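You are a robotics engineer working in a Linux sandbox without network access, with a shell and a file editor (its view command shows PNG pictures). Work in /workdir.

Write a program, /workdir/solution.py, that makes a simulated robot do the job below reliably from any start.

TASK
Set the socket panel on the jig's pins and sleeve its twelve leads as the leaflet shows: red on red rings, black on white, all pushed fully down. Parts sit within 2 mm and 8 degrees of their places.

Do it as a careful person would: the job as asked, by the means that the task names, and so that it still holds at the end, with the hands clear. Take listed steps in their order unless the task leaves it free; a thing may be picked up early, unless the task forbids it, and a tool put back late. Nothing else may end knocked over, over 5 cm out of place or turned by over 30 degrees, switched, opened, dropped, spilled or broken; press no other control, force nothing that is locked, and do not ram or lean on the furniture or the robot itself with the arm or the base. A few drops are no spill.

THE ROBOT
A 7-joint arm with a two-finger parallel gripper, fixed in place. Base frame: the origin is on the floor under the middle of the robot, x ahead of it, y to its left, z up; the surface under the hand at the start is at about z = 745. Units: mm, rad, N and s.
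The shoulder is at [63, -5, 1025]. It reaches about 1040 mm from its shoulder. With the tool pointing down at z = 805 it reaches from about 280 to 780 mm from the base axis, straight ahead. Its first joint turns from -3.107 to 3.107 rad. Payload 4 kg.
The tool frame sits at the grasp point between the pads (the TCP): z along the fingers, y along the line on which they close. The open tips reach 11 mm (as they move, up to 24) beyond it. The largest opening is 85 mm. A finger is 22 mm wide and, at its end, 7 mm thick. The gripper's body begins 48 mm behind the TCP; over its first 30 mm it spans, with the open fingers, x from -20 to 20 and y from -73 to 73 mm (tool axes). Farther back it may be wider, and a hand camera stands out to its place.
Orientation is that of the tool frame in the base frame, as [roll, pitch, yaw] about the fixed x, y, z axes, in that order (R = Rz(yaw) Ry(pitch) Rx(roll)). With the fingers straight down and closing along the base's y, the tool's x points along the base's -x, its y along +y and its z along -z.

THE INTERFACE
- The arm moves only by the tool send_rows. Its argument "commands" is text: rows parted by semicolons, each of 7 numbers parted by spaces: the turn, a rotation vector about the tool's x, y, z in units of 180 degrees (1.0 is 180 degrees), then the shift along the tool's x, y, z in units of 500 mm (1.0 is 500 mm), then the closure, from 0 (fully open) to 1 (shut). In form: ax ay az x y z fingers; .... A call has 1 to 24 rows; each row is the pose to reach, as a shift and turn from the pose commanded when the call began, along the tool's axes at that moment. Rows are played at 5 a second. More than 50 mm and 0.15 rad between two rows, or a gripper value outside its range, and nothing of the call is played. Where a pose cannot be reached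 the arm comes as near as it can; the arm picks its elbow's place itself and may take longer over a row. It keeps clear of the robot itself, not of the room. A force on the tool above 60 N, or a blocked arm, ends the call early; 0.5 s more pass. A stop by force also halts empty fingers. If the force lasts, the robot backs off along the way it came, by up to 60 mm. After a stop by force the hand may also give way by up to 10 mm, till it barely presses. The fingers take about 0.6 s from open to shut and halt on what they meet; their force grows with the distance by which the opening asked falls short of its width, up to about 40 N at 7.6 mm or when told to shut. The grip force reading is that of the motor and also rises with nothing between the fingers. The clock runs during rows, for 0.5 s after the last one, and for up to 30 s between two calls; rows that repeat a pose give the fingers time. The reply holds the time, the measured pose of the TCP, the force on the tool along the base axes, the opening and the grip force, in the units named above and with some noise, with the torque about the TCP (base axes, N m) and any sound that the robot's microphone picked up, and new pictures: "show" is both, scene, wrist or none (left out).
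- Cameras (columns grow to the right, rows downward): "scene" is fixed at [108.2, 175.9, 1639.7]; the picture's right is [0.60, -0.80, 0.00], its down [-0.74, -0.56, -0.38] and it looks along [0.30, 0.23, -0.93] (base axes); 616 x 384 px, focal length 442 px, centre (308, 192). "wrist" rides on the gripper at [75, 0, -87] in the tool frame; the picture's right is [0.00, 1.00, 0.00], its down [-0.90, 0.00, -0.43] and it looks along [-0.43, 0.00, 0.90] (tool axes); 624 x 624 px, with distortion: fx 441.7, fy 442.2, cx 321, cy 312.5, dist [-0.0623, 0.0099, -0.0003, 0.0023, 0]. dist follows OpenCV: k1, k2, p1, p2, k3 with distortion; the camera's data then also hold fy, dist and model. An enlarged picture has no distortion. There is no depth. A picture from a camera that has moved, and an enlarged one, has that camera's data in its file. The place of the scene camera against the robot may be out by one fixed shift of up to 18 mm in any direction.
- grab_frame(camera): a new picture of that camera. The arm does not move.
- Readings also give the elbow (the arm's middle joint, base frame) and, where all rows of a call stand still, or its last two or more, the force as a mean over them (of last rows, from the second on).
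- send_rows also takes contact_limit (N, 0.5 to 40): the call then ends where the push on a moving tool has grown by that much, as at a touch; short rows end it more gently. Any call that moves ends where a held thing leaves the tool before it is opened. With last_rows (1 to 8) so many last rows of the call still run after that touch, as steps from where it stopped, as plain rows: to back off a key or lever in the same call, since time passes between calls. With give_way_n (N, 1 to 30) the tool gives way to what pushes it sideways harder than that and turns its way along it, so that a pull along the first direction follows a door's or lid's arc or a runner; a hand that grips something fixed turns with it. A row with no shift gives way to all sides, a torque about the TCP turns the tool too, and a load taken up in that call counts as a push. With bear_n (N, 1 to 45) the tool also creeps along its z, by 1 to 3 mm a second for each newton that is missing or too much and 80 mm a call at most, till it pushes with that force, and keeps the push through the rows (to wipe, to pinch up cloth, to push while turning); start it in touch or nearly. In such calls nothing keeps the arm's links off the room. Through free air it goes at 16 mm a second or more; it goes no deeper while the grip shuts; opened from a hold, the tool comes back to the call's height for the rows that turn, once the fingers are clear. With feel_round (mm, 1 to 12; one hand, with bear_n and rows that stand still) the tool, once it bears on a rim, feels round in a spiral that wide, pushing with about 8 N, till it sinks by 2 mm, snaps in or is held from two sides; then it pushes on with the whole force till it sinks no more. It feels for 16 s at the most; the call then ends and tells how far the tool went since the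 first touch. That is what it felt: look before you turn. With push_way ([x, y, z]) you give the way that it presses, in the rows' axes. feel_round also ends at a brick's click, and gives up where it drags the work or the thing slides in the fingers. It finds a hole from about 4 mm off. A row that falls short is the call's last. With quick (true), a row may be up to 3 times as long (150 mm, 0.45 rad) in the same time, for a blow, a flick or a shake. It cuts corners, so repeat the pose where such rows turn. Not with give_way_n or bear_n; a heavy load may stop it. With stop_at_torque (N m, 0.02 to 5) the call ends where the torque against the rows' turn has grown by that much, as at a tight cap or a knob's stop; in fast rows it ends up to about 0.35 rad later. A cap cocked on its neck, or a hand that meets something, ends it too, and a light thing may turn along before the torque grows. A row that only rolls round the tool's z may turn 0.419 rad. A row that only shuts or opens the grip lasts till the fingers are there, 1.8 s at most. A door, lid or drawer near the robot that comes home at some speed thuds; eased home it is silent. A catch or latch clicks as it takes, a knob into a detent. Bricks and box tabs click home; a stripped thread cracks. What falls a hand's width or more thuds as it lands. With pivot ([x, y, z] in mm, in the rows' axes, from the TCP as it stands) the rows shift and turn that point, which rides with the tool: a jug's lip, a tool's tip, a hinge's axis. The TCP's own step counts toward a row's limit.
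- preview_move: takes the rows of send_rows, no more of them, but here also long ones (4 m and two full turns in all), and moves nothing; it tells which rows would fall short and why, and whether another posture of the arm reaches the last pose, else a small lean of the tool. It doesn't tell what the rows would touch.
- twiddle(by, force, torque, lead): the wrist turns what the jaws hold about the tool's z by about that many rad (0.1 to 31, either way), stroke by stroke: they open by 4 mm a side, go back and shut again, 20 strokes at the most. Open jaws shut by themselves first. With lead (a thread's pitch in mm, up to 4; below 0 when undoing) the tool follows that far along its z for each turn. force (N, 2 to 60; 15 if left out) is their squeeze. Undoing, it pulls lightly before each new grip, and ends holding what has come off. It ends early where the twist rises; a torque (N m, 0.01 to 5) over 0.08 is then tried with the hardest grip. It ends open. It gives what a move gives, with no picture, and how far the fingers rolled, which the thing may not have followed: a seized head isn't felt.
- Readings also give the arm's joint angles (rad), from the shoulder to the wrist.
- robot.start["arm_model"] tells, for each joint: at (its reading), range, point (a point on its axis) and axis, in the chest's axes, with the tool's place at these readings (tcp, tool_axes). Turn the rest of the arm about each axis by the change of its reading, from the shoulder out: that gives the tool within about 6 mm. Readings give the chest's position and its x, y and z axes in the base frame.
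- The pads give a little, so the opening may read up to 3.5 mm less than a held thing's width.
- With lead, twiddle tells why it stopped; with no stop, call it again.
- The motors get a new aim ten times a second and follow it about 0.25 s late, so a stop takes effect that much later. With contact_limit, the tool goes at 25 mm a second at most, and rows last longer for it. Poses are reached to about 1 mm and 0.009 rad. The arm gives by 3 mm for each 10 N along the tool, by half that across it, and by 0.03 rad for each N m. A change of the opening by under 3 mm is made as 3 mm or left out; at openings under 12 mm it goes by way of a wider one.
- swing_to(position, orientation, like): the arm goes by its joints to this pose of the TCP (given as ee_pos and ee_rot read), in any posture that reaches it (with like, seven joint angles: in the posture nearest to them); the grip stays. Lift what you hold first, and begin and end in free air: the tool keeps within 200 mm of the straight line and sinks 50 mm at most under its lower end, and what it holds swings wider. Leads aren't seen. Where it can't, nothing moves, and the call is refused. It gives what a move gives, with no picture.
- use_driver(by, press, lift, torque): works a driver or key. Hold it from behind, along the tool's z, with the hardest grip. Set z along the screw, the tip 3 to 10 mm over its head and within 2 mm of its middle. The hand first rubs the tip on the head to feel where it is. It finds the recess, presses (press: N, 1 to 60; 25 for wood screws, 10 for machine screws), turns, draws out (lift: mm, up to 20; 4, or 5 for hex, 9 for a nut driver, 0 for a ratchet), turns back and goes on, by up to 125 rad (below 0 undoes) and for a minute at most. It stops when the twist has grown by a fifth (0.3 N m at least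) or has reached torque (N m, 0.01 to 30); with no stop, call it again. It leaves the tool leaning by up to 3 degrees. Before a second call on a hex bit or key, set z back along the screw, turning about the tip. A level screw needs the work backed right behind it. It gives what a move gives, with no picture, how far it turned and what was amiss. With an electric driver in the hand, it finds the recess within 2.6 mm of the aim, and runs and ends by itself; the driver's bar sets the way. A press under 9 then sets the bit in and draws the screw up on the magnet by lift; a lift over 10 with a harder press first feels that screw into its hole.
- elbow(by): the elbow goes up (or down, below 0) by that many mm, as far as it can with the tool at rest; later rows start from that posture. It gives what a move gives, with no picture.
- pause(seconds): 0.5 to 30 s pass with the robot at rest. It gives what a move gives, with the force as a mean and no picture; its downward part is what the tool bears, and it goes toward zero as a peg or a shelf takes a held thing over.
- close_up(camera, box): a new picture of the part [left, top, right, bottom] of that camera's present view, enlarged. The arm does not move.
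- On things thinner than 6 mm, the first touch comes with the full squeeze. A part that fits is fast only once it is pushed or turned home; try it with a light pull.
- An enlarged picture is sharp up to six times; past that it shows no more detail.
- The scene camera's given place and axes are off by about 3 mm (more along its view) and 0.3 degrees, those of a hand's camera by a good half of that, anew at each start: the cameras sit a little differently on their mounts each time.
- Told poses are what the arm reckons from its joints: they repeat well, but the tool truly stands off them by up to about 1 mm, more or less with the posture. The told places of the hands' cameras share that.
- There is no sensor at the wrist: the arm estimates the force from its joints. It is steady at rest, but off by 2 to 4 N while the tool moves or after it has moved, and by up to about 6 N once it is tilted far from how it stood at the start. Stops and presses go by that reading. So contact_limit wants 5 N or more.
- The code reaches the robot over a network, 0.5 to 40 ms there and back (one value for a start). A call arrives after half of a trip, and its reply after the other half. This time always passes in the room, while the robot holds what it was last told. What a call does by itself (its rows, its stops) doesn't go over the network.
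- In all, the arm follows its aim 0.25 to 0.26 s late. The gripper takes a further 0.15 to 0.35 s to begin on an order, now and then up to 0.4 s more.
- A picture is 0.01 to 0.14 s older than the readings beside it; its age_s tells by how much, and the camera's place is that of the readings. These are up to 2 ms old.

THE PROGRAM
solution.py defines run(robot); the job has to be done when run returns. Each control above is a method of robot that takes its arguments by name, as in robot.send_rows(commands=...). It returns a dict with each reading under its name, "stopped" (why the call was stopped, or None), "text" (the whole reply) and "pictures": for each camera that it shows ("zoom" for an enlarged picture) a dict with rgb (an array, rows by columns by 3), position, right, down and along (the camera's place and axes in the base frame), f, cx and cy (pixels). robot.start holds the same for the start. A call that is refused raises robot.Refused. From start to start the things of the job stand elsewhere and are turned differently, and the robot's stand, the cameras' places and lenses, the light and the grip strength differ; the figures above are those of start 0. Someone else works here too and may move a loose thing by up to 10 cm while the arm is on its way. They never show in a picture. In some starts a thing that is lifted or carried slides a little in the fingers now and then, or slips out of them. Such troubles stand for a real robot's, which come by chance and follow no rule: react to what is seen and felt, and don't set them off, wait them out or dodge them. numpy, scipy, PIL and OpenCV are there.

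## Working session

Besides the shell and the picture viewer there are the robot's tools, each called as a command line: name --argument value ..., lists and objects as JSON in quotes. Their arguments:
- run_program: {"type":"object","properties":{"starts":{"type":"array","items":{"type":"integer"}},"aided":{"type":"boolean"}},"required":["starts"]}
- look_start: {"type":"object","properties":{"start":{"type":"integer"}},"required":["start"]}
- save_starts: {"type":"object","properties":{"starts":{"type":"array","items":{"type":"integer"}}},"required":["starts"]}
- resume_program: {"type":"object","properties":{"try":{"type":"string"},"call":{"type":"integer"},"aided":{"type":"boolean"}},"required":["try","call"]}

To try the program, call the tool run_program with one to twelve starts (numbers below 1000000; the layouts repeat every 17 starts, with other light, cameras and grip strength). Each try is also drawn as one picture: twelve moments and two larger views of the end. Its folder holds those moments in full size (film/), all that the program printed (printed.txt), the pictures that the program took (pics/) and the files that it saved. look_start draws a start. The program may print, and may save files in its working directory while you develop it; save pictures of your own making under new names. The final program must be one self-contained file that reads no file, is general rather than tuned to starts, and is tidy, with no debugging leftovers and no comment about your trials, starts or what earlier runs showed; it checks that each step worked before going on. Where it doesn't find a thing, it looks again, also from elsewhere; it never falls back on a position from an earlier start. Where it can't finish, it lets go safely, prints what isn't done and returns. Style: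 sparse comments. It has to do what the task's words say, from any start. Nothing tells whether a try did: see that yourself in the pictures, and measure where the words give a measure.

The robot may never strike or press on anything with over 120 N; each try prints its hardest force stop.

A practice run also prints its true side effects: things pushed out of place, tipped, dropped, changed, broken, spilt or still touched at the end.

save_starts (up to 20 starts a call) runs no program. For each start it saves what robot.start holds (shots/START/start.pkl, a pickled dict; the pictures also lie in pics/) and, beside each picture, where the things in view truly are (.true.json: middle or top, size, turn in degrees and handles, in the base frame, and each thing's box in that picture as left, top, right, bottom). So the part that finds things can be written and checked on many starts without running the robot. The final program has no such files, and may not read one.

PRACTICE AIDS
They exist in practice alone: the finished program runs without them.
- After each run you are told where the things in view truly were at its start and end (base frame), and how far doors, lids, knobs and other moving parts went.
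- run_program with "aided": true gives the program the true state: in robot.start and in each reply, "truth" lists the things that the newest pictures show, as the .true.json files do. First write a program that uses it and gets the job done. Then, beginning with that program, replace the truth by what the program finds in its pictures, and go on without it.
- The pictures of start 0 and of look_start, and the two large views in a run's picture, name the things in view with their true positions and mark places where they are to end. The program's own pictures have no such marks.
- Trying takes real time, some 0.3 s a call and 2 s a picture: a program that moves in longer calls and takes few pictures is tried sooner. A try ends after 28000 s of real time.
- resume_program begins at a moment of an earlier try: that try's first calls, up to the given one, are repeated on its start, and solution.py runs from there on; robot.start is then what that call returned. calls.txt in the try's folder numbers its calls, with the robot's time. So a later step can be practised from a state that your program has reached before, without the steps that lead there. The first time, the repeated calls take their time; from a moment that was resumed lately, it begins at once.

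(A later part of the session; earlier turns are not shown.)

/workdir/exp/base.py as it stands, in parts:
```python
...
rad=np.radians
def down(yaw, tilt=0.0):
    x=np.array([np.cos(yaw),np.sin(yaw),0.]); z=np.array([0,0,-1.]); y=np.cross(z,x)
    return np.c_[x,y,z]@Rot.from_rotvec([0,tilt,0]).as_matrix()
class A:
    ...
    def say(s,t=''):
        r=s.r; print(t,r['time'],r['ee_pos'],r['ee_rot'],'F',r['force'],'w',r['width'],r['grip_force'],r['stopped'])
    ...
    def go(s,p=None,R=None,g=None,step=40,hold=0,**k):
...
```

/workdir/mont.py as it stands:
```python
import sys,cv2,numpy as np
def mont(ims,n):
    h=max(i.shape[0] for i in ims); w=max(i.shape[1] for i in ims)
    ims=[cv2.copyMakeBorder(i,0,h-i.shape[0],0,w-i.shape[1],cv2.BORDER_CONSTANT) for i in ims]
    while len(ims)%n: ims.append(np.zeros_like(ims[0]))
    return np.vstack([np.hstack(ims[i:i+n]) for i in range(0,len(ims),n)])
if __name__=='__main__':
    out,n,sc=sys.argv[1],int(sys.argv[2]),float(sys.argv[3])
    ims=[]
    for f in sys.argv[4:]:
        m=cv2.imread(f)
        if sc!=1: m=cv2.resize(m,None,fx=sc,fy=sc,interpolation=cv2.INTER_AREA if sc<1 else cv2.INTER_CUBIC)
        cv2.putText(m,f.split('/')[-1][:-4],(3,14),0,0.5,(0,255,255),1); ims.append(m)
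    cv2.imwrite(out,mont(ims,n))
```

View /workdir/v/a.png

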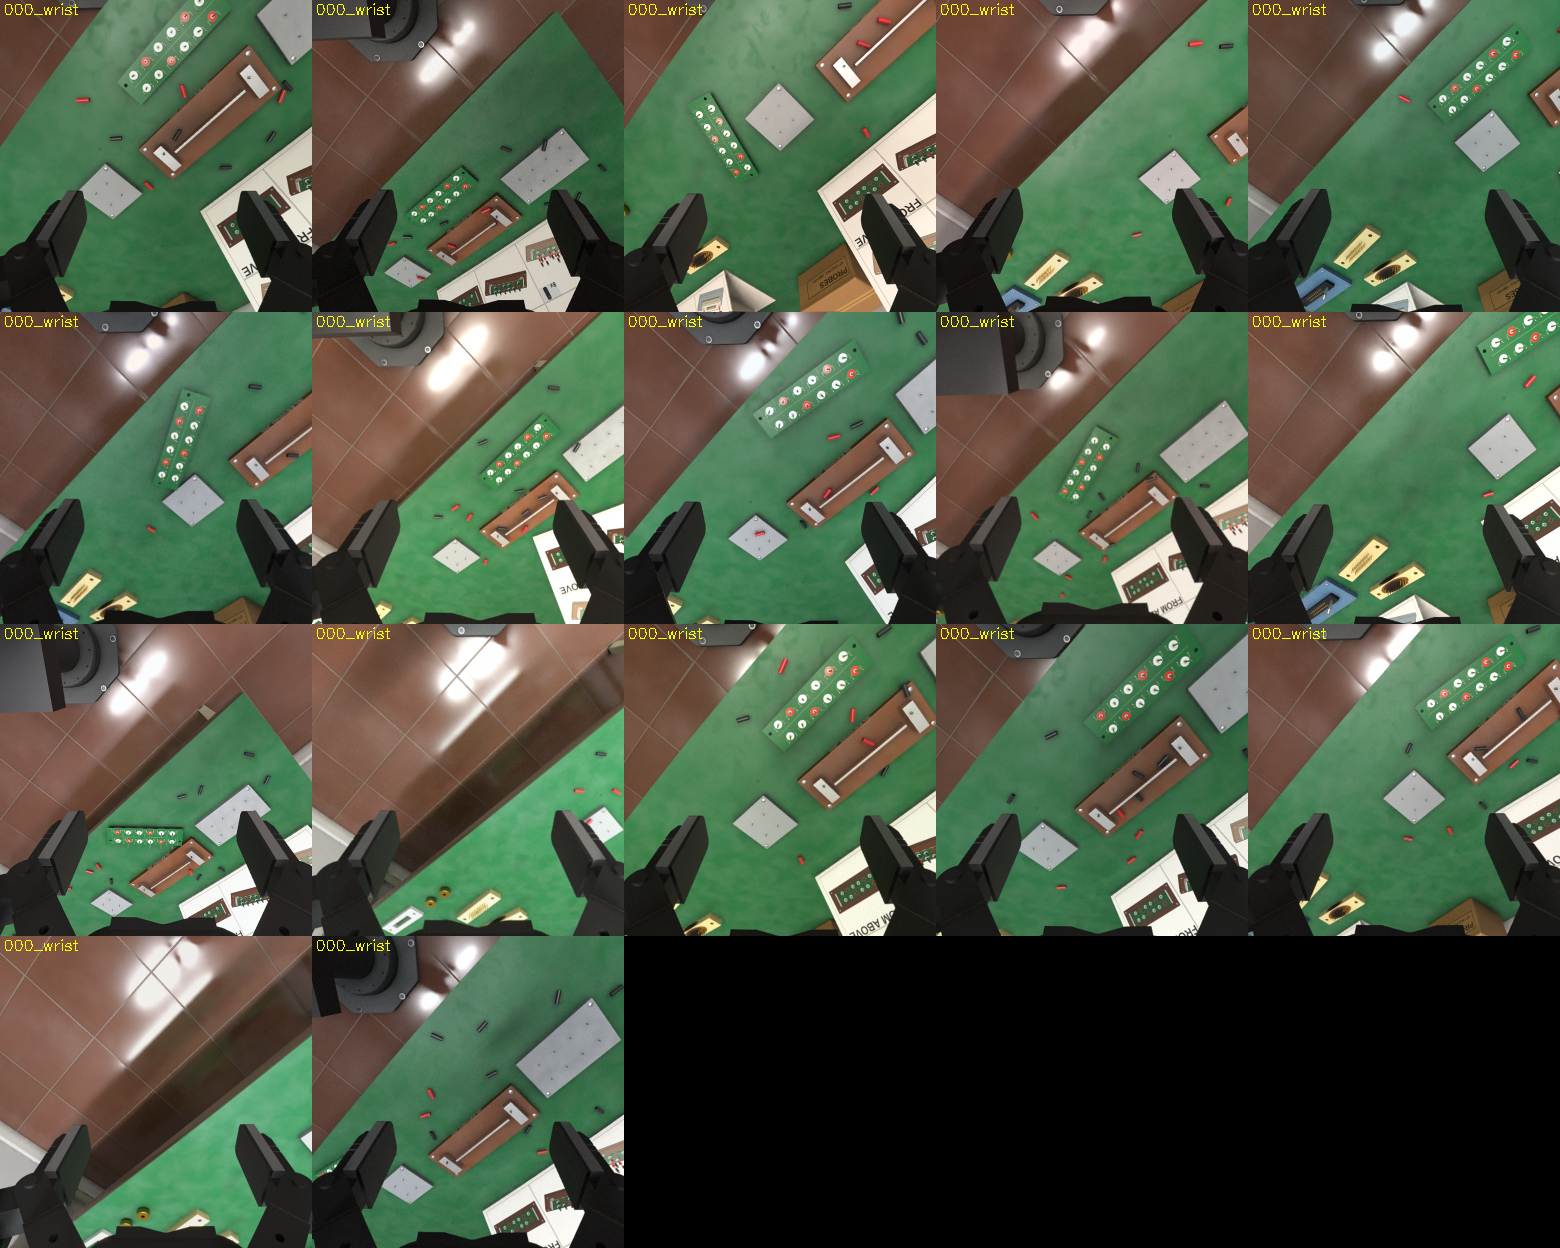

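```bash
cd /workdir; cat > exp/e9.py <<'E'
def run(robot):
    a=A(robot); T=[]
    a.go([a.p[0],a.p[1],1090])
    az0=np.arctan2(a.p[1],a.p[0]); h=np.pi
    first=True
    for az in (12,37,62,85):
        az=rad(az); P=[560*np.cos(az),560*np.sin(az),1090]
        if first: a.go(P,down(az+1.3)); first=False
        a.go(P,down(az,rad(18))); a.say()
        r=robot.grab_frame(camera='wrist'); T.append(r.get('truth'))
    pickle.dump(T,open('truth.pkl','wb'))
E
cat kin.py exp/base.py exp/e9.py > solution.py
```

```text
(no output)
```

run_program --starts '[17,18,19,20,21,22,23,24,25]' --aided true

```text
start 17: the program ran to its end; ended at 14 s after 10 calls; force stops 0; side effects: none; picture: runs/017_start17/film.png
truly, at the start (base frame, mm): twelve-up socket panel middle [390.0, 318.0, 763.0], turned -44.0 degrees; long black sleeve middle [447.0, 572.0, 749.0], turned 55.0 degrees; long black sleeve middle [442.0, 500.0, 748.0], turned 141.0 degrees; long black sleeve middle [586.0, 421.0, 749.0], turned -177.0 degrees; long black sleeve middle [530.0, 227.0, 749.0], turned -176.0 degrees; long black sleeve middle [297.0, 412.0, 749.0], turned 163.0 degrees; long black sleeve middle [235.0, 464.0, 749.0], turned 23.0 degrees; long black sleeve middle [527.0, 492.0, 749.0], turned 68.0 degrees; long black sleeve middle [519.0, 330.0, 761.0], turned -120.0 degrees; long red sleeve middle [458.0, 494.0, 748.0], turned 78.0 degrees; long red sleeve middle [624.0, 281.0, 748.0], turned -48.0 degrees; long red sleeve middle [465.0, 180.0, 749.0], turned -177.0 degrees; long red sleeve middle [452.0, 338.0, 749.0], turned 109.0 degrees
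truly, at the end (base frame, mm): twelve-up socket panel middle [390.0, 318.0, 763.0], turned -44.0 degrees; long black sleeve middle [447.0, 572.0, 749.0], turned 55.0 degrees; long black sleeve middle [442.0, 500.0, 748.0], turned 141.0 degrees; long black sleeve middle [586.0, 421.0, 749.0], turned -177.0 degrees; long black sleeve middle [530.0, 227.0, 749.0], turned -176.0 degrees; long black sleeve middle [297.0, 412.0, 749.0], turned 163.0 degrees; long black sleeve middle [235.0, 464.0, 749.0], turned 23.0 degrees; long black sleeve middle [527.0, 492.0, 749.0], turned 68.0 degrees; long black sleeve middle [519.0, 330.0, 761.0], turned -120.0 degrees; long red sleeve middle [458.0, 494.0, 748.0], turned 78.0 degrees; long red sleeve middle [624.0, 281.0, 748.0], turned -48.0 degrees; long red sleeve middle [465.0, 180.0, 749.0], turned -177.0 degrees; long red sleeve middle [452.0, 338.0, 749.0], turned 109.0 degrees
 8.5 [547.8, 116.4, 1089.9] [-3.138, -0.314, 0.213] F [-0.7, -0.2, 2.0] w 85.1 0.0 None
 10.4 [446.8, 336.9, 1089.8] [3.134, -0.314, 0.644] F [0.0, 0.3, 0.3] w 85.1 0.0 None
 12.3 [262.4, 494.5, 1090.5] [3.138, -0.313, 1.082] F [-0.4, 0.5, 1.7] w 85.1 0.0 None
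 14.1 [49.1, 558.0, 1090.4] [3.137, -0.313, 1.487] F [-0.3, 0.8, 2.2] w 85.1 0.0 None

start 18: the program ran to its end; ended at 12 s after 10 calls; force stops 0; side effects: none; picture: runs/017_start18/film.png
truly, at the start (base frame, mm): twelve-up socket panel middle [470.0, 306.0, 763.0], turned -47.0 degrees; long black sleeve middle [540.0, 312.0, 748.0], turned 31.0 degrees; long black sleeve middle [486.0, 543.0, 749.0], turned 2.0 degrees; long black sleeve middle [357.0, 441.0, 749.0], turned -20.0 degrees; long black sleeve middle [345.0, 509.0, 759.0], turned 163.0 degrees; long black sleeve middle [534.0, 421.0, 761.0], turned -141.0 degrees; long black sleeve middle [397.0, 637.0, 749.0], turned 141.0 degrees; long black sleeve middle [467.0, 603.0, 749.0], turned 79.0 degrees; long black sleeve middle [583.0, 222.0, 749.0], turned -5.0 degrees; long red sleeve middle [721.0, 241.0, 759.0], turned 153.0 degrees; long red sleeve middle [598.0, 327.0, 760.0], turned 152.0 degrees; long red sleeve middle [492.0, 405.0, 760.0], turned -150.0 degrees; long red sleeve middle [606.0, 181.0, 749.0], turned -155.0 degrees
truly, at the end (base frame, mm): twelve-up socket panel middle [470.0, 306.0, 763.0], turned -47.0 degrees; long black sleeve middle [486.0, 543.0, 749.0], turned 2.0 degrees; long black sleeve middle [357.0, 441.0, 749.0], turned -20.0 degrees; long black sleeve middle [345.0, 509.0, 759.0], turned 163.0 degrees; long black sleeve middle [397.0, 637.0, 749.0], turned 141.0 degrees; long black sleeve middle [467.0, 603.0, 749.0], turned 79.0 degrees
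 6.2 [547.1, 115.9, 1090.6] [-3.14, -0.311, 0.204] F [-0.1, -0.6, -1.5] w 85.0 0.0 None
 8.4 [446.9, 337.1, 1089.5] [-3.14, -0.318, 0.642] F [-0.2, -1.3, 0.2] w 85.0 0.0 None
 10.4 [261.9, 495.5, 1090.3] [3.142, -0.318, 1.078] F [0.9, 0.0, -0.9] w 85.0 0.0 None
 12.2 [48.6, 557.7, 1090.9] [3.136, -0.316, 1.483] F [1.5, 0.1, 0.7] w 85.0 0.1 None

start 19: the program ran to its end; ended at 14 s after 10 calls; force stops 0; side effects: none; picture: runs/017_start19/film.png
truly, at the start (base frame, mm): twelve-up socket panel middle [540.0, 173.0, 763.0], turned -155.0 degrees; long black sleeve middle [371.0, 552.0, 749.0], turned 98.0 degrees; long black sleeve middle [320.0, 378.0, 749.0], turned 6.0 degrees; long black sleeve middle [165.0, 628.0, 759.0], turned -89.0 degrees; long black sleeve middle [135.0, 713.0, 749.0], turned -17.0 degrees; long black sleeve middle [42.0, 572.0, 749.0], turned -97.0 degrees; long black sleeve middle [218.0, 519.0, 759.0], turned -70.0 degrees; long black sleeve middle [331.0, 593.0, 749.0], turned 124.0 degrees; long black sleeve middle [276.0, 527.0, 761.0], turned -61.0 degrees; long red sleeve middle [523.0, 439.0, 749.0], turned 124.0 degrees; long red sleeve middle [341.0, 436.0, 761.0], turned 165.0 degrees; long red sleeve middle [278.0, 402.0, 749.0], turned 166.0 degrees; long red sleeve middle [374.0, 409.0, 760.0], turned 163.0 degrees
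truly, at the end (base frame, mm): twelve-up socket panel middle [540.0, 173.0, 763.0], turned -155.0 degrees; long black sleeve middle [371.0, 552.0, 749.0], turned 98.0 degrees; long black sleeve middle [320.0, 378.0, 749.0], turned 6.0 degrees; long black sleeve middle [165.0, 628.0, 759.0], turned -89.0 degrees; long black sleeve middle [135.0, 713.0, 749.0], turned -17.0 degrees; long black sleeve middle [42.0, 572.0, 749.0], turned -97.0 degrees; long black sleeve middle [218.0, 519.0, 759.0], turned -70.0 degrees; long black sleeve middle [331.0, 593.0, 749.0], turned 124.0 degrees; long black sleeve middle [276.0, 527.0, 761.0], turned -61.0 degrees; long red sleeve middle [341.0, 436.0, 761.0], turned 165.0 degrees; long red sleeve middle [278.0, 402.0, 749.0], turned 166.0 degrees; long red sleeve middle [374.0, 409.0, 760.0], turned 163.0 degrees
 8.0 [547.4, 116.2, 1089.6] [-3.14, -0.314, 0.209] F [-0.9, 0.4, -1.0] w 85.2 0.0 None
 10.0 [446.9, 337.3, 1090.5] [3.135, -0.316, 0.644] F [1.6, 0.4, 0.5] w 85.2 0.0 None
 11.9 [262.3, 494.2, 1090.3] [3.138, -0.311, 1.08] F [1.3, -2.1, 1.0] w 85.2 0.0 None
 13.7 [48.0, 557.9, 1089.3] [3.14, -0.311, 1.482] F [2.2, -0.8, -1.4] w 85.2 0.0 None

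start 20: the program ran to its end; ended at 13 s after 10 calls; force stops 0; side effects: none; picture: runs/017_start20/film.png
truly, at the start (base frame, mm): twelve-up socket panel middle [382.0, 601.0, 763.0], turned 129.0 degrees; long black sleeve middle [350.0, 340.0, 749.0], turned -84.0 degrees; long black sleeve middle [297.0, 488.0, 758.0], turned 33.0 degrees; long black sleeve middle [209.0, 448.0, 749.0], turned -37.0 degrees; long black sleeve middle [363.0, 301.0, 749.0], turned 5.0 degrees; long black sleeve middle [486.0, 538.0, 749.0], turned -30.0 degrees; long red sleeve middle [756.0, 189.0, 749.0], turned -162.0 degrees; long red sleeve middle [530.0, 480.0, 749.0], turned 113.0 degrees; long red sleeve middle [663.0, 381.0, 749.0], turned -95.0 degrees; long red sleeve middle [361.0, 250.0, 749.0], turned 7.0 degrees; leaflet middle [550.0, 655.0, 878.0], turned -46.0 degrees
truly, at the end (base frame, mm): twelve-up socket panel middle [382.0, 601.0, 763.0], turned 129.0 degrees; long black sleeve middle [246.0, 687.0, 749.0], turned 29.0 degrees; long black sleeve middle [350.0, 340.0, 749.0], turned -84.0 degrees; long black sleeve middle [269.0, 427.0, 748.0], turned 162.0 degrees; long black sleeve middle [297.0, 488.0, 758.0], turned 33.0 degrees; long black sleeve middle [209.0, 448.0, 749.0], turned -37.0 degrees; long black sleeve middle [363.0, 301.0, 749.0], turned 5.0 degrees; long red sleeve middle [756.0, 189.0, 749.0], turned -162.0 degrees; long red sleeve middle [663.0, 381.0, 749.0], turned -95.0 degrees; long red sleeve middle [361.0, 250.0, 749.0], turned 7.0 degrees
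 6.7 [547.9, 116.8, 1090.2] [-3.14, -0.318, 0.208] F [0.5, -0.7, -0.1] w 85.1 0.1 None
 8.7 [446.7, 337.5, 1089.9] [3.14, -0.311, 0.642] F [0.1, -1.4, 0.3] w 85.1 0.1 None
 11.3 [263.5, 493.8, 1090.8] [3.14, -0.316, 1.082] F [0.0, -0.4, 0.3] w 85.1 0.0 None
 13.1 [49.0, 556.9, 1090.6] [-3.14, -0.312, 1.478] F [2.1, -2.0, 1.4] w 85.1 0.1 None

start 21: the program ran to its end; ended at 13 s after 10 calls; force stops 0; side effects: none; picture: runs/017_start21/film.png
truly, at the start (base frame, mm): twelve-up socket panel middle [450.0, 243.0, 763.0], turned -46.0 degrees; long black sleeve middle [109.0, 552.0, 749.0], turned 39.0 degrees; long black sleeve middle [243.0, 736.0, 749.0], turned 6.0 degrees; long black sleeve middle [191.0, 658.0, 748.0], turned -18.0 degrees; long black sleeve middle [348.0, 404.0, 749.0], turned 174.0 degrees; long black sleeve middle [175.0, 688.0, 749.0], turned -51.0 degrees; long black sleeve middle [149.0, 559.0, 749.0], turned -8.0 degrees; long black sleeve middle [239.0, 547.0, 759.0], turned -98.0 degrees; long black sleeve middle [379.0, 608.0, 749.0], turned 110.0 degrees; long red sleeve middle [372.0, 373.0, 749.0], turned 45.0 degrees; long red sleeve middle [457.0, 523.0, 749.0], turned 21.0 degrees; long red sleeve middle [411.0, 554.0, 748.0], turned -126.0 degrees; long red sleeve middle [487.0, 122.0, 749.0], turned -27.0 degrees; leaflet middle [542.0, 650.0, 878.0], turned -42.0 degrees
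truly, at the end (base frame, mm): twelve-up socket panel middle [450.0, 243.0, 763.0], turned -46.0 degrees; long black sleeve middle [109.0, 552.0, 749.0], turned 39.0 degrees; long black sleeve middle [243.0, 736.0, 749.0], turned 6.0 degrees; long black sleeve middle [191.0, 658.0, 748.0], turned -18.0 degrees; long black sleeve middle [348.0, 404.0, 749.0], turned 174.0 degrees; long black sleeve middle [175.0, 688.0, 749.0], turned -51.0 degrees; long black sleeve middle [149.0, 559.0, 749.0], turned -8.0 degrees; long black sleeve middle [239.0, 547.0, 759.0], turned -98.0 degrees; long black sleeve middle [379.0, 608.0, 749.0], turned 110.0 degrees; long red sleeve middle [372.0, 373.0, 749.0], turned 45.0 degrees
 6.5 [547.6, 116.7, 1090.3] [3.14, -0.318, 0.206] F [0.1, -1.3, 0.8] w 85.1 0.1 None
 9.2 [447.7, 336.1, 1089.9] [3.14, -0.312, 0.64] F [-0.3, -0.3, 0.2] w 85.1 0.1 None
 11.2 [262.7, 493.9, 1090.0] [3.136, -0.318, 1.084] F [-0.1, 0.0, 1.3] w 85.1 0.2 None
 13.0 [48.7, 557.4, 1090.0] [3.141, -0.314, 1.487] F [-0.6, -1.5, 0.6] w 85.1 0.0 None

start 22: the program ran to its end; ended at 13 s after 10 calls; force stops 0; side effects: none; picture: runs/017_start22/film.png
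truly, at the start (base frame, mm): twelve-up socket panel middle [481.0, 209.0, 763.0], turned -16.0 degrees; long black sleeve middle [178.0, 441.0, 749.0], turned 62.0 degrees; long black sleeve middle [384.0, 329.0, 749.0], turned 174.0 degrees; long black sleeve middle [499.0, 414.0, 761.0], turned 177.0 degrees; long black sleeve middle [268.0, 384.0, 749.0], turned 98.0 degrees; long black sleeve middle [438.0, 462.0, 761.0], turned -149.0 degrees; long black sleeve middle [199.0, 464.0, 748.0], turned 24.0 degrees; long black sleeve middle [287.0, 442.0, 749.0], turned 159.0 degrees; long black sleeve middle [313.0, 518.0, 759.0], turned -179.0 degrees; long red sleeve middle [516.0, 481.0, 749.0], turned -155.0 degrees; long red sleeve middle [677.0, 155.0, 749.0], turned 142.0 degrees; long red sleeve middle [371.0, 505.0, 748.0], turned -160.0 degrees; long red sleeve middle [640.0, 387.0, 749.0], turned 116.0 degrees
truly, at the end (base frame, mm): twelve-up socket panel middle [481.0, 209.0, 763.0], turned -16.0 degrees; long black sleeve middle [178.0, 441.0, 749.0], turned 62.0 degrees; long black sleeve middle [384.0, 329.0, 749.0], turned 174.0 degrees; long black sleeve middle [499.0, 414.0, 761.0], turned 177.0 degrees; long black sleeve middle [199.0, 464.0, 748.0], turned 24.0 degrees; long black sleeve middle [287.0, 442.0, 749.0], turned 159.0 degrees; long black sleeve middle [313.0, 518.0, 759.0], turned -179.0 degrees; long red sleeve middle [516.0, 481.0, 749.0], turned -155.0 degrees; long red sleeve middle [677.0, 155.0, 749.0], turned 142.0 degrees; long red sleeve middle [371.0, 505.0, 748.0], turned -160.0 degrees; long red sleeve middle [640.0, 387.0, 749.0], turned 116.0 degrees
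 7.0 [547.3, 116.5, 1090.8] [-3.136, -0.314, 0.205] F [-1.0, -0.7, -0.3] w 85.3 0.1 None
 9.6 [448.0, 336.4, 1089.4] [3.14, -0.314, 0.648] F [0.8, -0.3, -0.5] w 85.3 0.1 None
 11.6 [263.2, 494.4, 1089.9] [3.138, -0.309, 1.082] F [-0.2, 0.4, -0.3] w 85.3 0.0 None
 13.4 [48.3, 557.7, 1089.9] [-3.14, -0.312, 1.485] F [-0.5, 0.9, -0.6] w 85.3 0.0 None

start 23: the program ran to its end; ended at 11 s after 10 calls; force stops 0; side effects: none; picture: runs/017_start23/film.png
truly, at the start (base frame, mm): twelve-up socket panel middle [384.0, 446.0, 763.0], turned -42.0 degrees; long black sleeve middle [256.0, 503.0, 749.0], turned -6.0 degrees; long black sleeve middle [474.0, 460.0, 749.0], turned -170.0 degrees; long black sleeve middle [547.0, 273.0, 749.0], turned 174.0 degrees; long black sleeve middle [360.0, 375.0, 749.0], turned 25.0 degrees; long black sleeve middle [483.0, 508.0, 761.0], turned -59.0 degrees; long black sleeve middle [367.0, 563.0, 759.0], turned 70.0 degrees; long black sleeve middle [523.0, 476.0, 761.0], turned 90.0 degrees; long black sleeve middle [570.0, 425.0, 760.0], turned 171.0 degrees; long red sleeve middle [518.0, 315.0, 749.0], turned -141.0 degrees; long red sleeve middle [545.0, 348.0, 749.0], turned 62.0 degrees; long red sleeve middle [695.0, 390.0, 749.0], turned -97.0 degrees; long red sleeve middle [572.0, 480.0, 761.0], turned -110.0 degrees
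truly, at the end (base frame, mm): twelve-up socket panel middle [384.0, 446.0, 763.0], turned -42.0 degrees; long black sleeve middle [256.0, 503.0, 749.0], turned -6.0 degrees; long black sleeve middle [474.0, 460.0, 749.0], turned -170.0 degrees; long black sleeve middle [547.0, 273.0, 749.0], turned 174.0 degrees; long black sleeve middle [360.0, 375.0, 749.0], turned 25.0 degrees; long black sleeve middle [483.0, 508.0, 761.0], turned -59.0 degrees; long black sleeve middle [367.0, 563.0, 759.0], turned 70.0 degrees; long black sleeve middle [523.0, 476.0, 761.0], turned 90.0 degrees; long black sleeve middle [570.0, 425.0, 760.0], turned 171.0 degrees; long red sleeve middle [518.0, 315.0, 749.0], turned -141.0 degrees; long red sleeve middle [545.0, 348.0, 749.0], turned 62.0 degrees; long red sleeve middle [695.0, 390.0, 749.0], turned -97.0 degrees; long red sleeve middle [572.0, 480.0, 761.0], turned -110.0 degrees
 7.5 [547.9, 116.0, 1090.2] [-3.141, -0.314, 0.21] F [0.2, 0.9, 1.9] w 85.1 0.1 None
 9.5 [447.5, 337.4, 1090.1] [3.134, -0.312, 0.642] F [1.0, 0.6, 0.1] w 85.1 0.0 None
 10.6 [409.4, 369.2, 1090.7] [3.14, -0.316, 0.738] F [0.6, -0.4, 0.1] w 85.1 0.0 None
 11.4 [407.7, 370.5, 1091.4] [-3.14, -0.322, 0.736] F [1.1, 0.3, -0.4] w 85.1 0.0 None

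start 24: the program ran to its end; ended at 15 s after 10 calls; force stops 0; side effects: none; picture: runs/017_start24/film.png
truly, at the start (base frame, mm): twelve-up socket panel middle [347.0, 300.0, 763.0], turned -55.0 degrees; long black sleeve middle [244.0, 422.0, 749.0], turned -63.0 degrees; long black sleeve middle [353.0, 549.0, 759.0], turned 82.0 degrees; long black sleeve middle [256.0, 509.0, 749.0], turned 97.0 degrees; long black sleeve middle [270.0, 459.0, 749.0], turned -44.0 degrees; long black sleeve middle [398.0, 381.0, 749.0], turned -154.0 degrees; long black sleeve middle [175.0, 482.0, 749.0], turned -103.0 degrees; long black sleeve middle [307.0, 545.0, 759.0], turned 24.0 degrees; long black sleeve middle [603.0, 301.0, 748.0], turned -59.0 degrees; long red sleeve middle [523.0, 432.0, 749.0], turned 54.0 degrees; long red sleeve middle [419.0, 345.0, 749.0], turned 14.0 degrees; long red sleeve middle [618.0, 212.0, 759.0], turned -160.0 degrees; long red sleeve middle [520.0, 341.0, 761.0], turned -120.0 degrees
truly, at the end (base frame, mm): twelve-up socket panel middle [347.0, 300.0, 763.0], turned -55.0 degrees; long black sleeve middle [244.0, 422.0, 749.0], turned -63.0 degrees; long black sleeve middle [353.0, 549.0, 759.0], turned 82.0 degrees; long black sleeve middle [256.0, 509.0, 749.0], turned 97.0 degrees; long black sleeve middle [270.0, 459.0, 749.0], turned -44.0 degrees; long black sleeve middle [398.0, 381.0, 749.0], turned -154.0 degrees; long black sleeve middle [175.0, 482.0, 749.0], turned -103.0 degrees; long black sleeve middle [307.0, 545.0, 759.0], turned 24.0 degrees; long black sleeve middle [603.0, 301.0, 748.0], turned -59.0 degrees; long red sleeve middle [523.0, 432.0, 749.0], turned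 54.0 degrees; long red sleeve middle [419.0, 345.0, 749.0], turned 14.0 degrees; long red sleeve middle [618.0, 212.0, 759.0], turned -160.0 degrees; long red sleeve middle [520.0, 341.0, 761.0], turned -120.0 degrees
 8.7 [548.2, 116.4, 1089.6] [-3.138, -0.314, 0.209] F [1.3, 0.8, -1.1] w 85.2 0.0 None
 11.4 [447.2, 336.6, 1089.7] [-3.142, -0.317, 0.648] F [1.0, -0.7, -2.1] w 85.2 0.0 None
 13.4 [262.7, 493.7, 1089.8] [3.136, -0.316, 1.082] F [2.8, 1.9, -0.9] w 85.2 0.1 None
 15.3 [48.7, 556.8, 1089.8] [3.137, -0.312, 1.482] F [1.3, -0.4, -1.3] w 85.2 0.1 None

start 25: the program ran to its end; ended at 11 s after 10 calls; force stops 0; side effects: none; picture: runs/017_start25/film.png
truly, at the start (base frame, mm): twelve-up socket panel middle [310.0, 354.0, 763.0], turned 151.0 degrees; long black sleeve middle [352.0, 613.0, 749.0], turned -10.0 degrees; long black sleeve middle [309.0, 464.0, 749.0], turned 88.0 degrees; long black sleeve middle [329.0, 491.0, 761.0], turned -152.0 degrees; long black sleeve middle [427.0, 361.0, 748.0], turned -114.0 degrees; long black sleeve middle [379.0, 389.0, 749.0], turned 119.0 degrees; long black sleeve middle [510.0, 414.0, 761.0], turned -56.0 degrees; long black sleeve middle [319.0, 760.0, 749.0], turned -132.0 degrees; long black sleeve middle [282.0, 740.0, 749.0], turned -116.0 degrees; long red sleeve middle [570.0, 400.0, 749.0], turned 79.0 degrees; long red sleeve middle [642.0, 301.0, 749.0], turned 137.0 degrees; long red sleeve middle [433.0, 234.0, 749.0], turned -59.0 degrees; long red sleeve middle [722.0, 278.0, 749.0], turned -99.0 degrees
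truly, at the end (base frame, mm): twelve-up socket panel middle [310.0, 354.0, 763.0], turned 151.0 degrees; long black sleeve middle [352.0, 613.0, 749.0], turned -10.0 degrees; long black sleeve middle [309.0, 464.0, 749.0], turned 88.0 degrees; long black sleeve middle [329.0, 491.0, 761.0], turned -152.0 degrees; long black sleeve middle [427.0, 361.0, 748.0], turned -114.0 degrees; long black sleeve middle [379.0, 389.0, 749.0], turned 119.0 degrees; long black sleeve middle [510.0, 414.0, 761.0], turned -56.0 degrees; long black sleeve middle [319.0, 760.0, 749.0], turned -132.0 degrees; long black sleeve middle [282.0, 740.0, 749.0], turned -116.0 degrees; long red sleeve middle [570.0, 400.0, 749.0], turned 79.0 degrees; long red sleeve middle [642.0, 301.0, 749.0], turned 137.0 degrees; long red sleeve middle [433.0, 234.0, 749.0], turned -59.0 degrees; long red sleeve middle [722.0, 278.0, 749.0], turned -99.0 degrees; leaflet middle [540.0, 634.0, 878.0], turned -45.0 degrees
 6.7 [547.6, 116.6, 1090.3] [-3.141, -0.313, 0.206] F [-1.0, 0.1, -1.5] w 85.1 0.1 None
 8.8 [447.2, 337.6, 1089.9] [-3.141, -0.314, 0.644] F [-0.9, -1.3, -0.7] w 85.1 0.0 None
 9.9 [410.5, 368.6, 1090.1] [-3.14, -0.318, 0.733] F [0.3, -1.5, -0.1] w 85.1 0.0 None
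 10.7 [404.6, 371.1, 1089.9] [-3.14, -0.316, 0.742] F [0.2, -0.9, 0.1] w 85.1 0.0 None
```

```bash
cd /workdir; cat runs/017_start23/calls.txt | cut -c1-400; ls runs/017_start23 runs/017_start23/pics
```

```text
1 1.3 s send_rows
2 4.2 s send_rows
3 7.5 s send_rows
4 7.5 s grab_frame
5 9.5 s send_rows
6 9.5 s grab_frame
7 10.6 s send_rows
8 10.6 s grab_frame
9 11.4 s send_rows
10 11.4 s grab_frame
runs/017_start23:
calls.txt
film
film.png
pics
printed.txt
solution.py
truth.pkl

runs/017_start23/pics:
000_scene.json
000_scene.png
000_wrist.json
000_wrist.png
005_wrist.json
005_wrist.png
007_wrist.json
007_wrist.png
009_wrist.json
009_wrist.png
011_wrist.json
011_wrist.png
```

View /workdir/runs/017_start23/film.png

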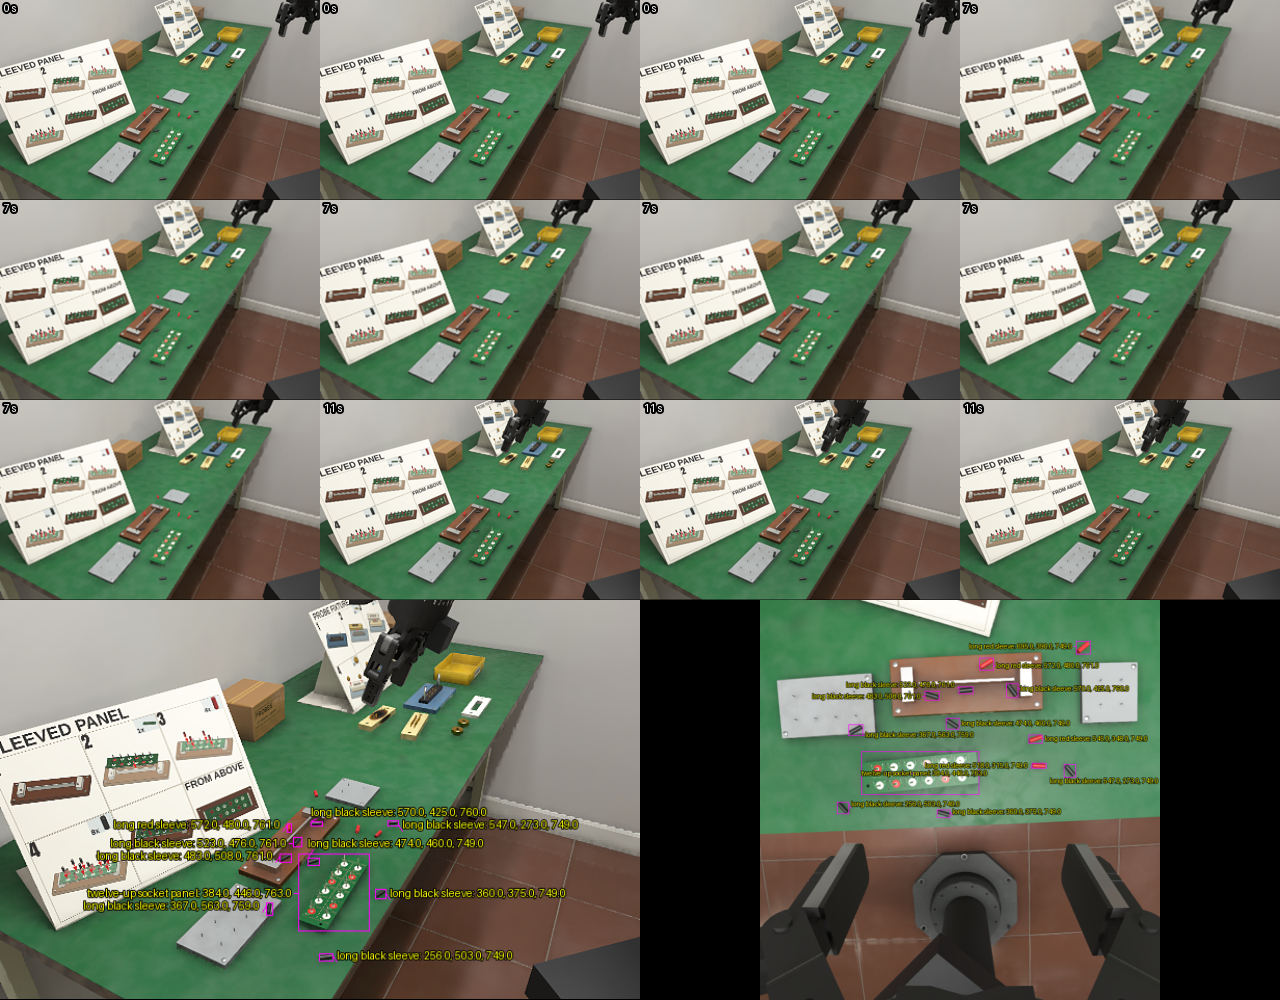

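```bash
cd /workdir; cat > exp/e9.py <<'E'
def run(robot):
    a=A(robot); print(robot.start['joint angles'],robot.start['arm_model']['range'])
    a.go([a.p[0],a.p[1],1090])
    first=True
    for az in (12,37,62):
        az=rad(az); P=[560*np.cos(az),560*np.sin(az),1090]
        if first: a.go(P,down(az+1.3)); first=False; print(a.r['joint angles'])
        a.go(P,down(az,rad(18))); print(a.r['joint angles'],a.r['elbow'])
    print(a.r['text'])
    r=robot.preview_move(commands='0 0 0 0 -0.1 0 0; 0 0 0 0 -0.2 0 0;0 0 0 0 0.1 0 0'); print(r)
E
cat kin.py exp/base.py exp/e9.py > solution.py
```

```text
(no output)
```

run_program --starts '[23]'

```text
start 23: the program ran to its end; ended at 10 s after 6 calls; force stops 0; side effects: none; picture: runs/018_start23/film.png
truly, at the start (base frame, mm): twelve-up socket panel middle [384.0, 446.0, 763.0], turned -42.0 degrees; long black sleeve middle [256.0, 503.0, 749.0], turned -6.0 degrees; long black sleeve middle [474.0, 460.0, 749.0], turned -170.0 degrees; long black sleeve middle [547.0, 273.0, 749.0], turned 174.0 degrees; long black sleeve middle [360.0, 375.0, 749.0], turned 25.0 degrees; long black sleeve middle [483.0, 508.0, 761.0], turned -59.0 degrees; long black sleeve middle [367.0, 563.0, 759.0], turned 70.0 degrees; long black sleeve middle [523.0, 476.0, 761.0], turned 90.0 degrees; long black sleeve middle [570.0, 425.0, 760.0], turned 171.0 degrees; long red sleeve middle [518.0, 315.0, 749.0], turned -141.0 degrees; long red sleeve middle [545.0, 348.0, 749.0], turned 62.0 degrees; long red sleeve middle [695.0, 390.0, 749.0], turned -97.0 degrees; long red sleeve middle [572.0, 480.0, 761.0], turned -110.0 degrees
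truly, at the end (base frame, mm): twelve-up socket panel middle [384.0, 446.0, 763.0], turned -42.0 degrees; long black sleeve middle [256.0, 503.0, 749.0], turned -6.0 degrees; long black sleeve middle [474.0, 460.0, 749.0], turned -170.0 degrees; long black sleeve middle [547.0, 273.0, 749.0], turned 174.0 degrees; long black sleeve middle [360.0, 375.0, 749.0], turned 25.0 degrees; long black sleeve middle [483.0, 508.0, 761.0], turned -59.0 degrees; long black sleeve middle [367.0, 563.0, 759.0], turned 70.0 degrees; long black sleeve middle [523.0, 476.0, 761.0], turned 90.0 degrees; long black sleeve middle [570.0, 425.0, 760.0], turned 171.0 degrees; long red sleeve middle [518.0, 315.0, 749.0], turned -141.0 degrees; long red sleeve middle [545.0, 348.0, 749.0], turned 62.0 degrees; long red sleeve middle [695.0, 390.0, 749.0], turned -97.0 degrees; long red sleeve middle [572.0, 480.0, 761.0], turned -110.0 degrees
[2.129, -0.637, 1.396, 1.606, 0.628, 1.646, 2.421] [[-3.05433, 3.05433], [-2.19911, 2.19911], [-3.05433, 3.05433], [0.03491, 2.53073], [-3.05433, 3.05433], [-2.04204, 2.04204], [-3.05433, 3.05433]]
[2.831, -0.606, 2.128, 1.138, 0.508, 1.648, 0.937]
[2.704, -0.286, 2.306, 1.529, 0.278, 1.11, -0.218] [169.9, -34.1, 1430.1]
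[3.07, -0.421, 1.995, 1.489, 0.527, 1.196, -0.466] [226.9, 3.2, 1411.0]
[3.063, -0.628, 1.59, 1.51, 0.838, 1.37, -0.723] [301.9, -7.0, 1368.9]
time: 9.8
ee_pos: [410.0, 368.7, 1090.3]
ee_rot: [3.14, -0.316, 0.735]
force: [1.2, 0.4, 0.7]
moment: [-0.1, 0.18, -0.14]
width: 85.1
grip_force: 0.1
joint angles: [3.063, -0.628, 1.59, 1.51, 0.838, 1.37, -0.723]
elbow: [301.9, -7.0, 1368.9]
out of reach, approached as far as the arm can: row 2 (row 2: joint 1 at its end (1 is at the shoulder); short by 21.0 mm and 0.035 rad)
joints allow a turn about the tool's z of: [2.443, -3.84]
chest position: [0.0, -0.0, 1025.0]
chest axes: [[1.0, 0.0, 0.0], [0.0, 1.0, 0.0], [0.0, 0.0, 1.0]]
{'stopped': None, 'text': 'would fall short: row 1, 2, 3 (row 1: joint 1 at its end (1 is at the shoulder); short by 49.0 mm and 0.0 rad; another posture of the arm reaches the last pose)', 'would fall short': 'row 1, 2, 3 (row 1: joint 1 at its end (1 is at the shoulder); short by 49.0 mm and 0.0 rad; another posture of the arm reaches the last pose)', 'pictures': {}}
```

```bash
cd /workdir
python mont.py v/a.png 3 0.85 runs/017_start17/pics/007_wrist.png runs/017_start18/pics/007_wrist.png runs/017_start19/pics/009_wrist.png runs/017_start20/pics/007_wrist.png runs/017_start21/pics/009_wrist.png runs/017_start25/pics/007_wrist.png
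```

```text
[ WARN:0@0.018] global loadsave.cpp:275 findDecoder imread_('runs/017_start17/pics/007_wrist.png'): can't open/read file: check file path/integrity
Traceback (most recent call last):
  File "/workdir/mont.py", line 12, in <module>
    if sc!=1: m=cv2.resize(m,None,fx=sc,fy=sc,interpolation=cv2.INTER_AREA if sc<1 else cv2.INTER_CUBIC)
                ~~~~~~~~~~^^^^^^^^^^^^^^^^^^^^^^^^^^^^^^^^^^^^^^^^^^^^^^^^^^^^^^^^^^^^^^^^^^^^^^^^^^^^^^
cv2.error: OpenCV(4.12.0) /io/opencv/modules/imgproc/src/resize.cpp:4208: error: (-215:Assertion failed) !ssize.empty() in function 'resize'
```

View /workdir/v/a.png

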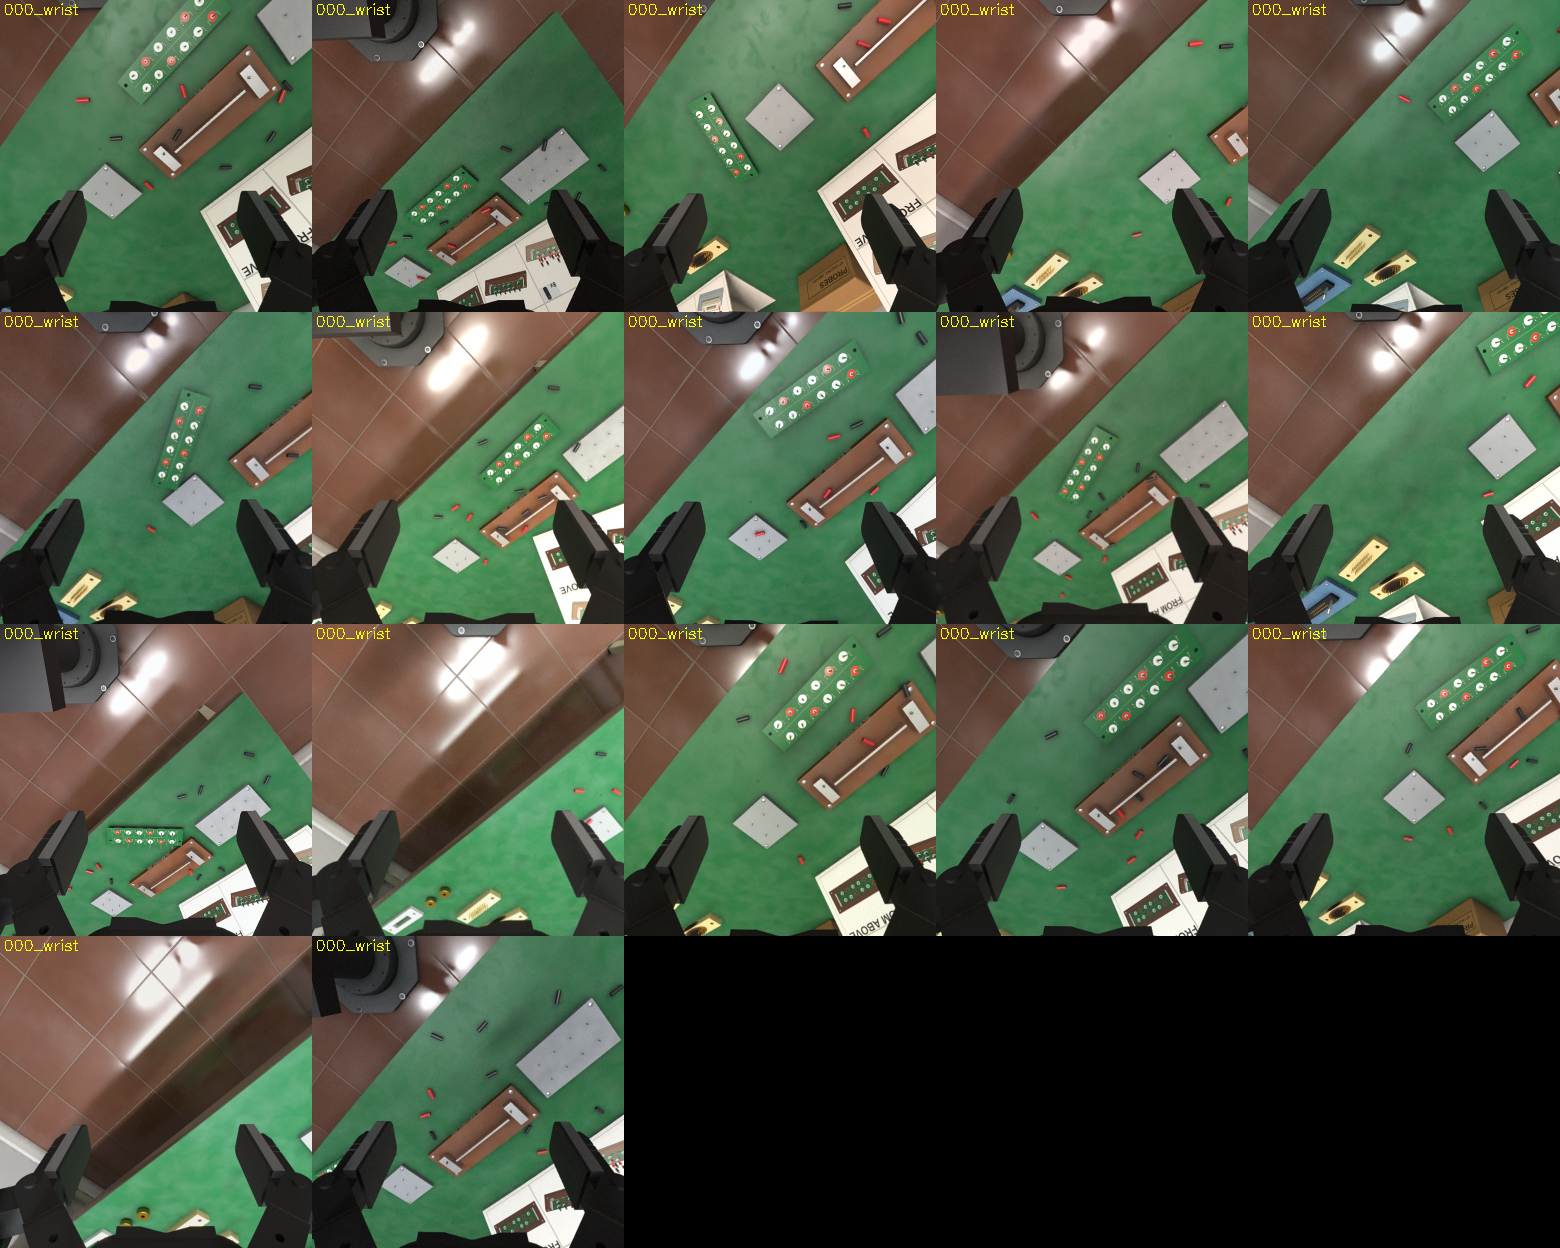

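```bash
cd /workdir; ls runs/017_start17/ runs/017_start17/pics runs/017_start18/pics; du -sh runs; df -h . | tail -1
```

```text
runs/017_start17/:
calls.txt
film
film.png
pics
printed.txt
solution.py
truth.pkl

runs/017_start17/pics:
000_scene.json
000_scene.png
000_wrist.json
000_wrist.png
005_wrist.json
005_wrist.png
008_wrist.json
008_wrist.png
010_wrist.json
010_wrist.png
012_wrist.json
012_wrist.png

runs/017_start18/pics:
000_scene.json
000_scene.png
000_wrist.json
000_wrist.png
005_wrist.json
005_wrist.png
007_wrist.json
007_wrist.png
009_wrist.json
009_wrist.png
012_wrist.json
012_wrist.png
210M	runs
/dev/vda        252G  1.6G   80G   2% /
```

```bash
cd /workdir; n(){ ls runs/017_start$1/pics/*wrist.png | sed -n "$2p"; }; python mont.py v/a.png 3 0.8 $(n 17 3) $(n 18 3) $(n 19 4) $(n 20 3) $(n 21 4) $(n 25 3)
```

```text
(no output)
```

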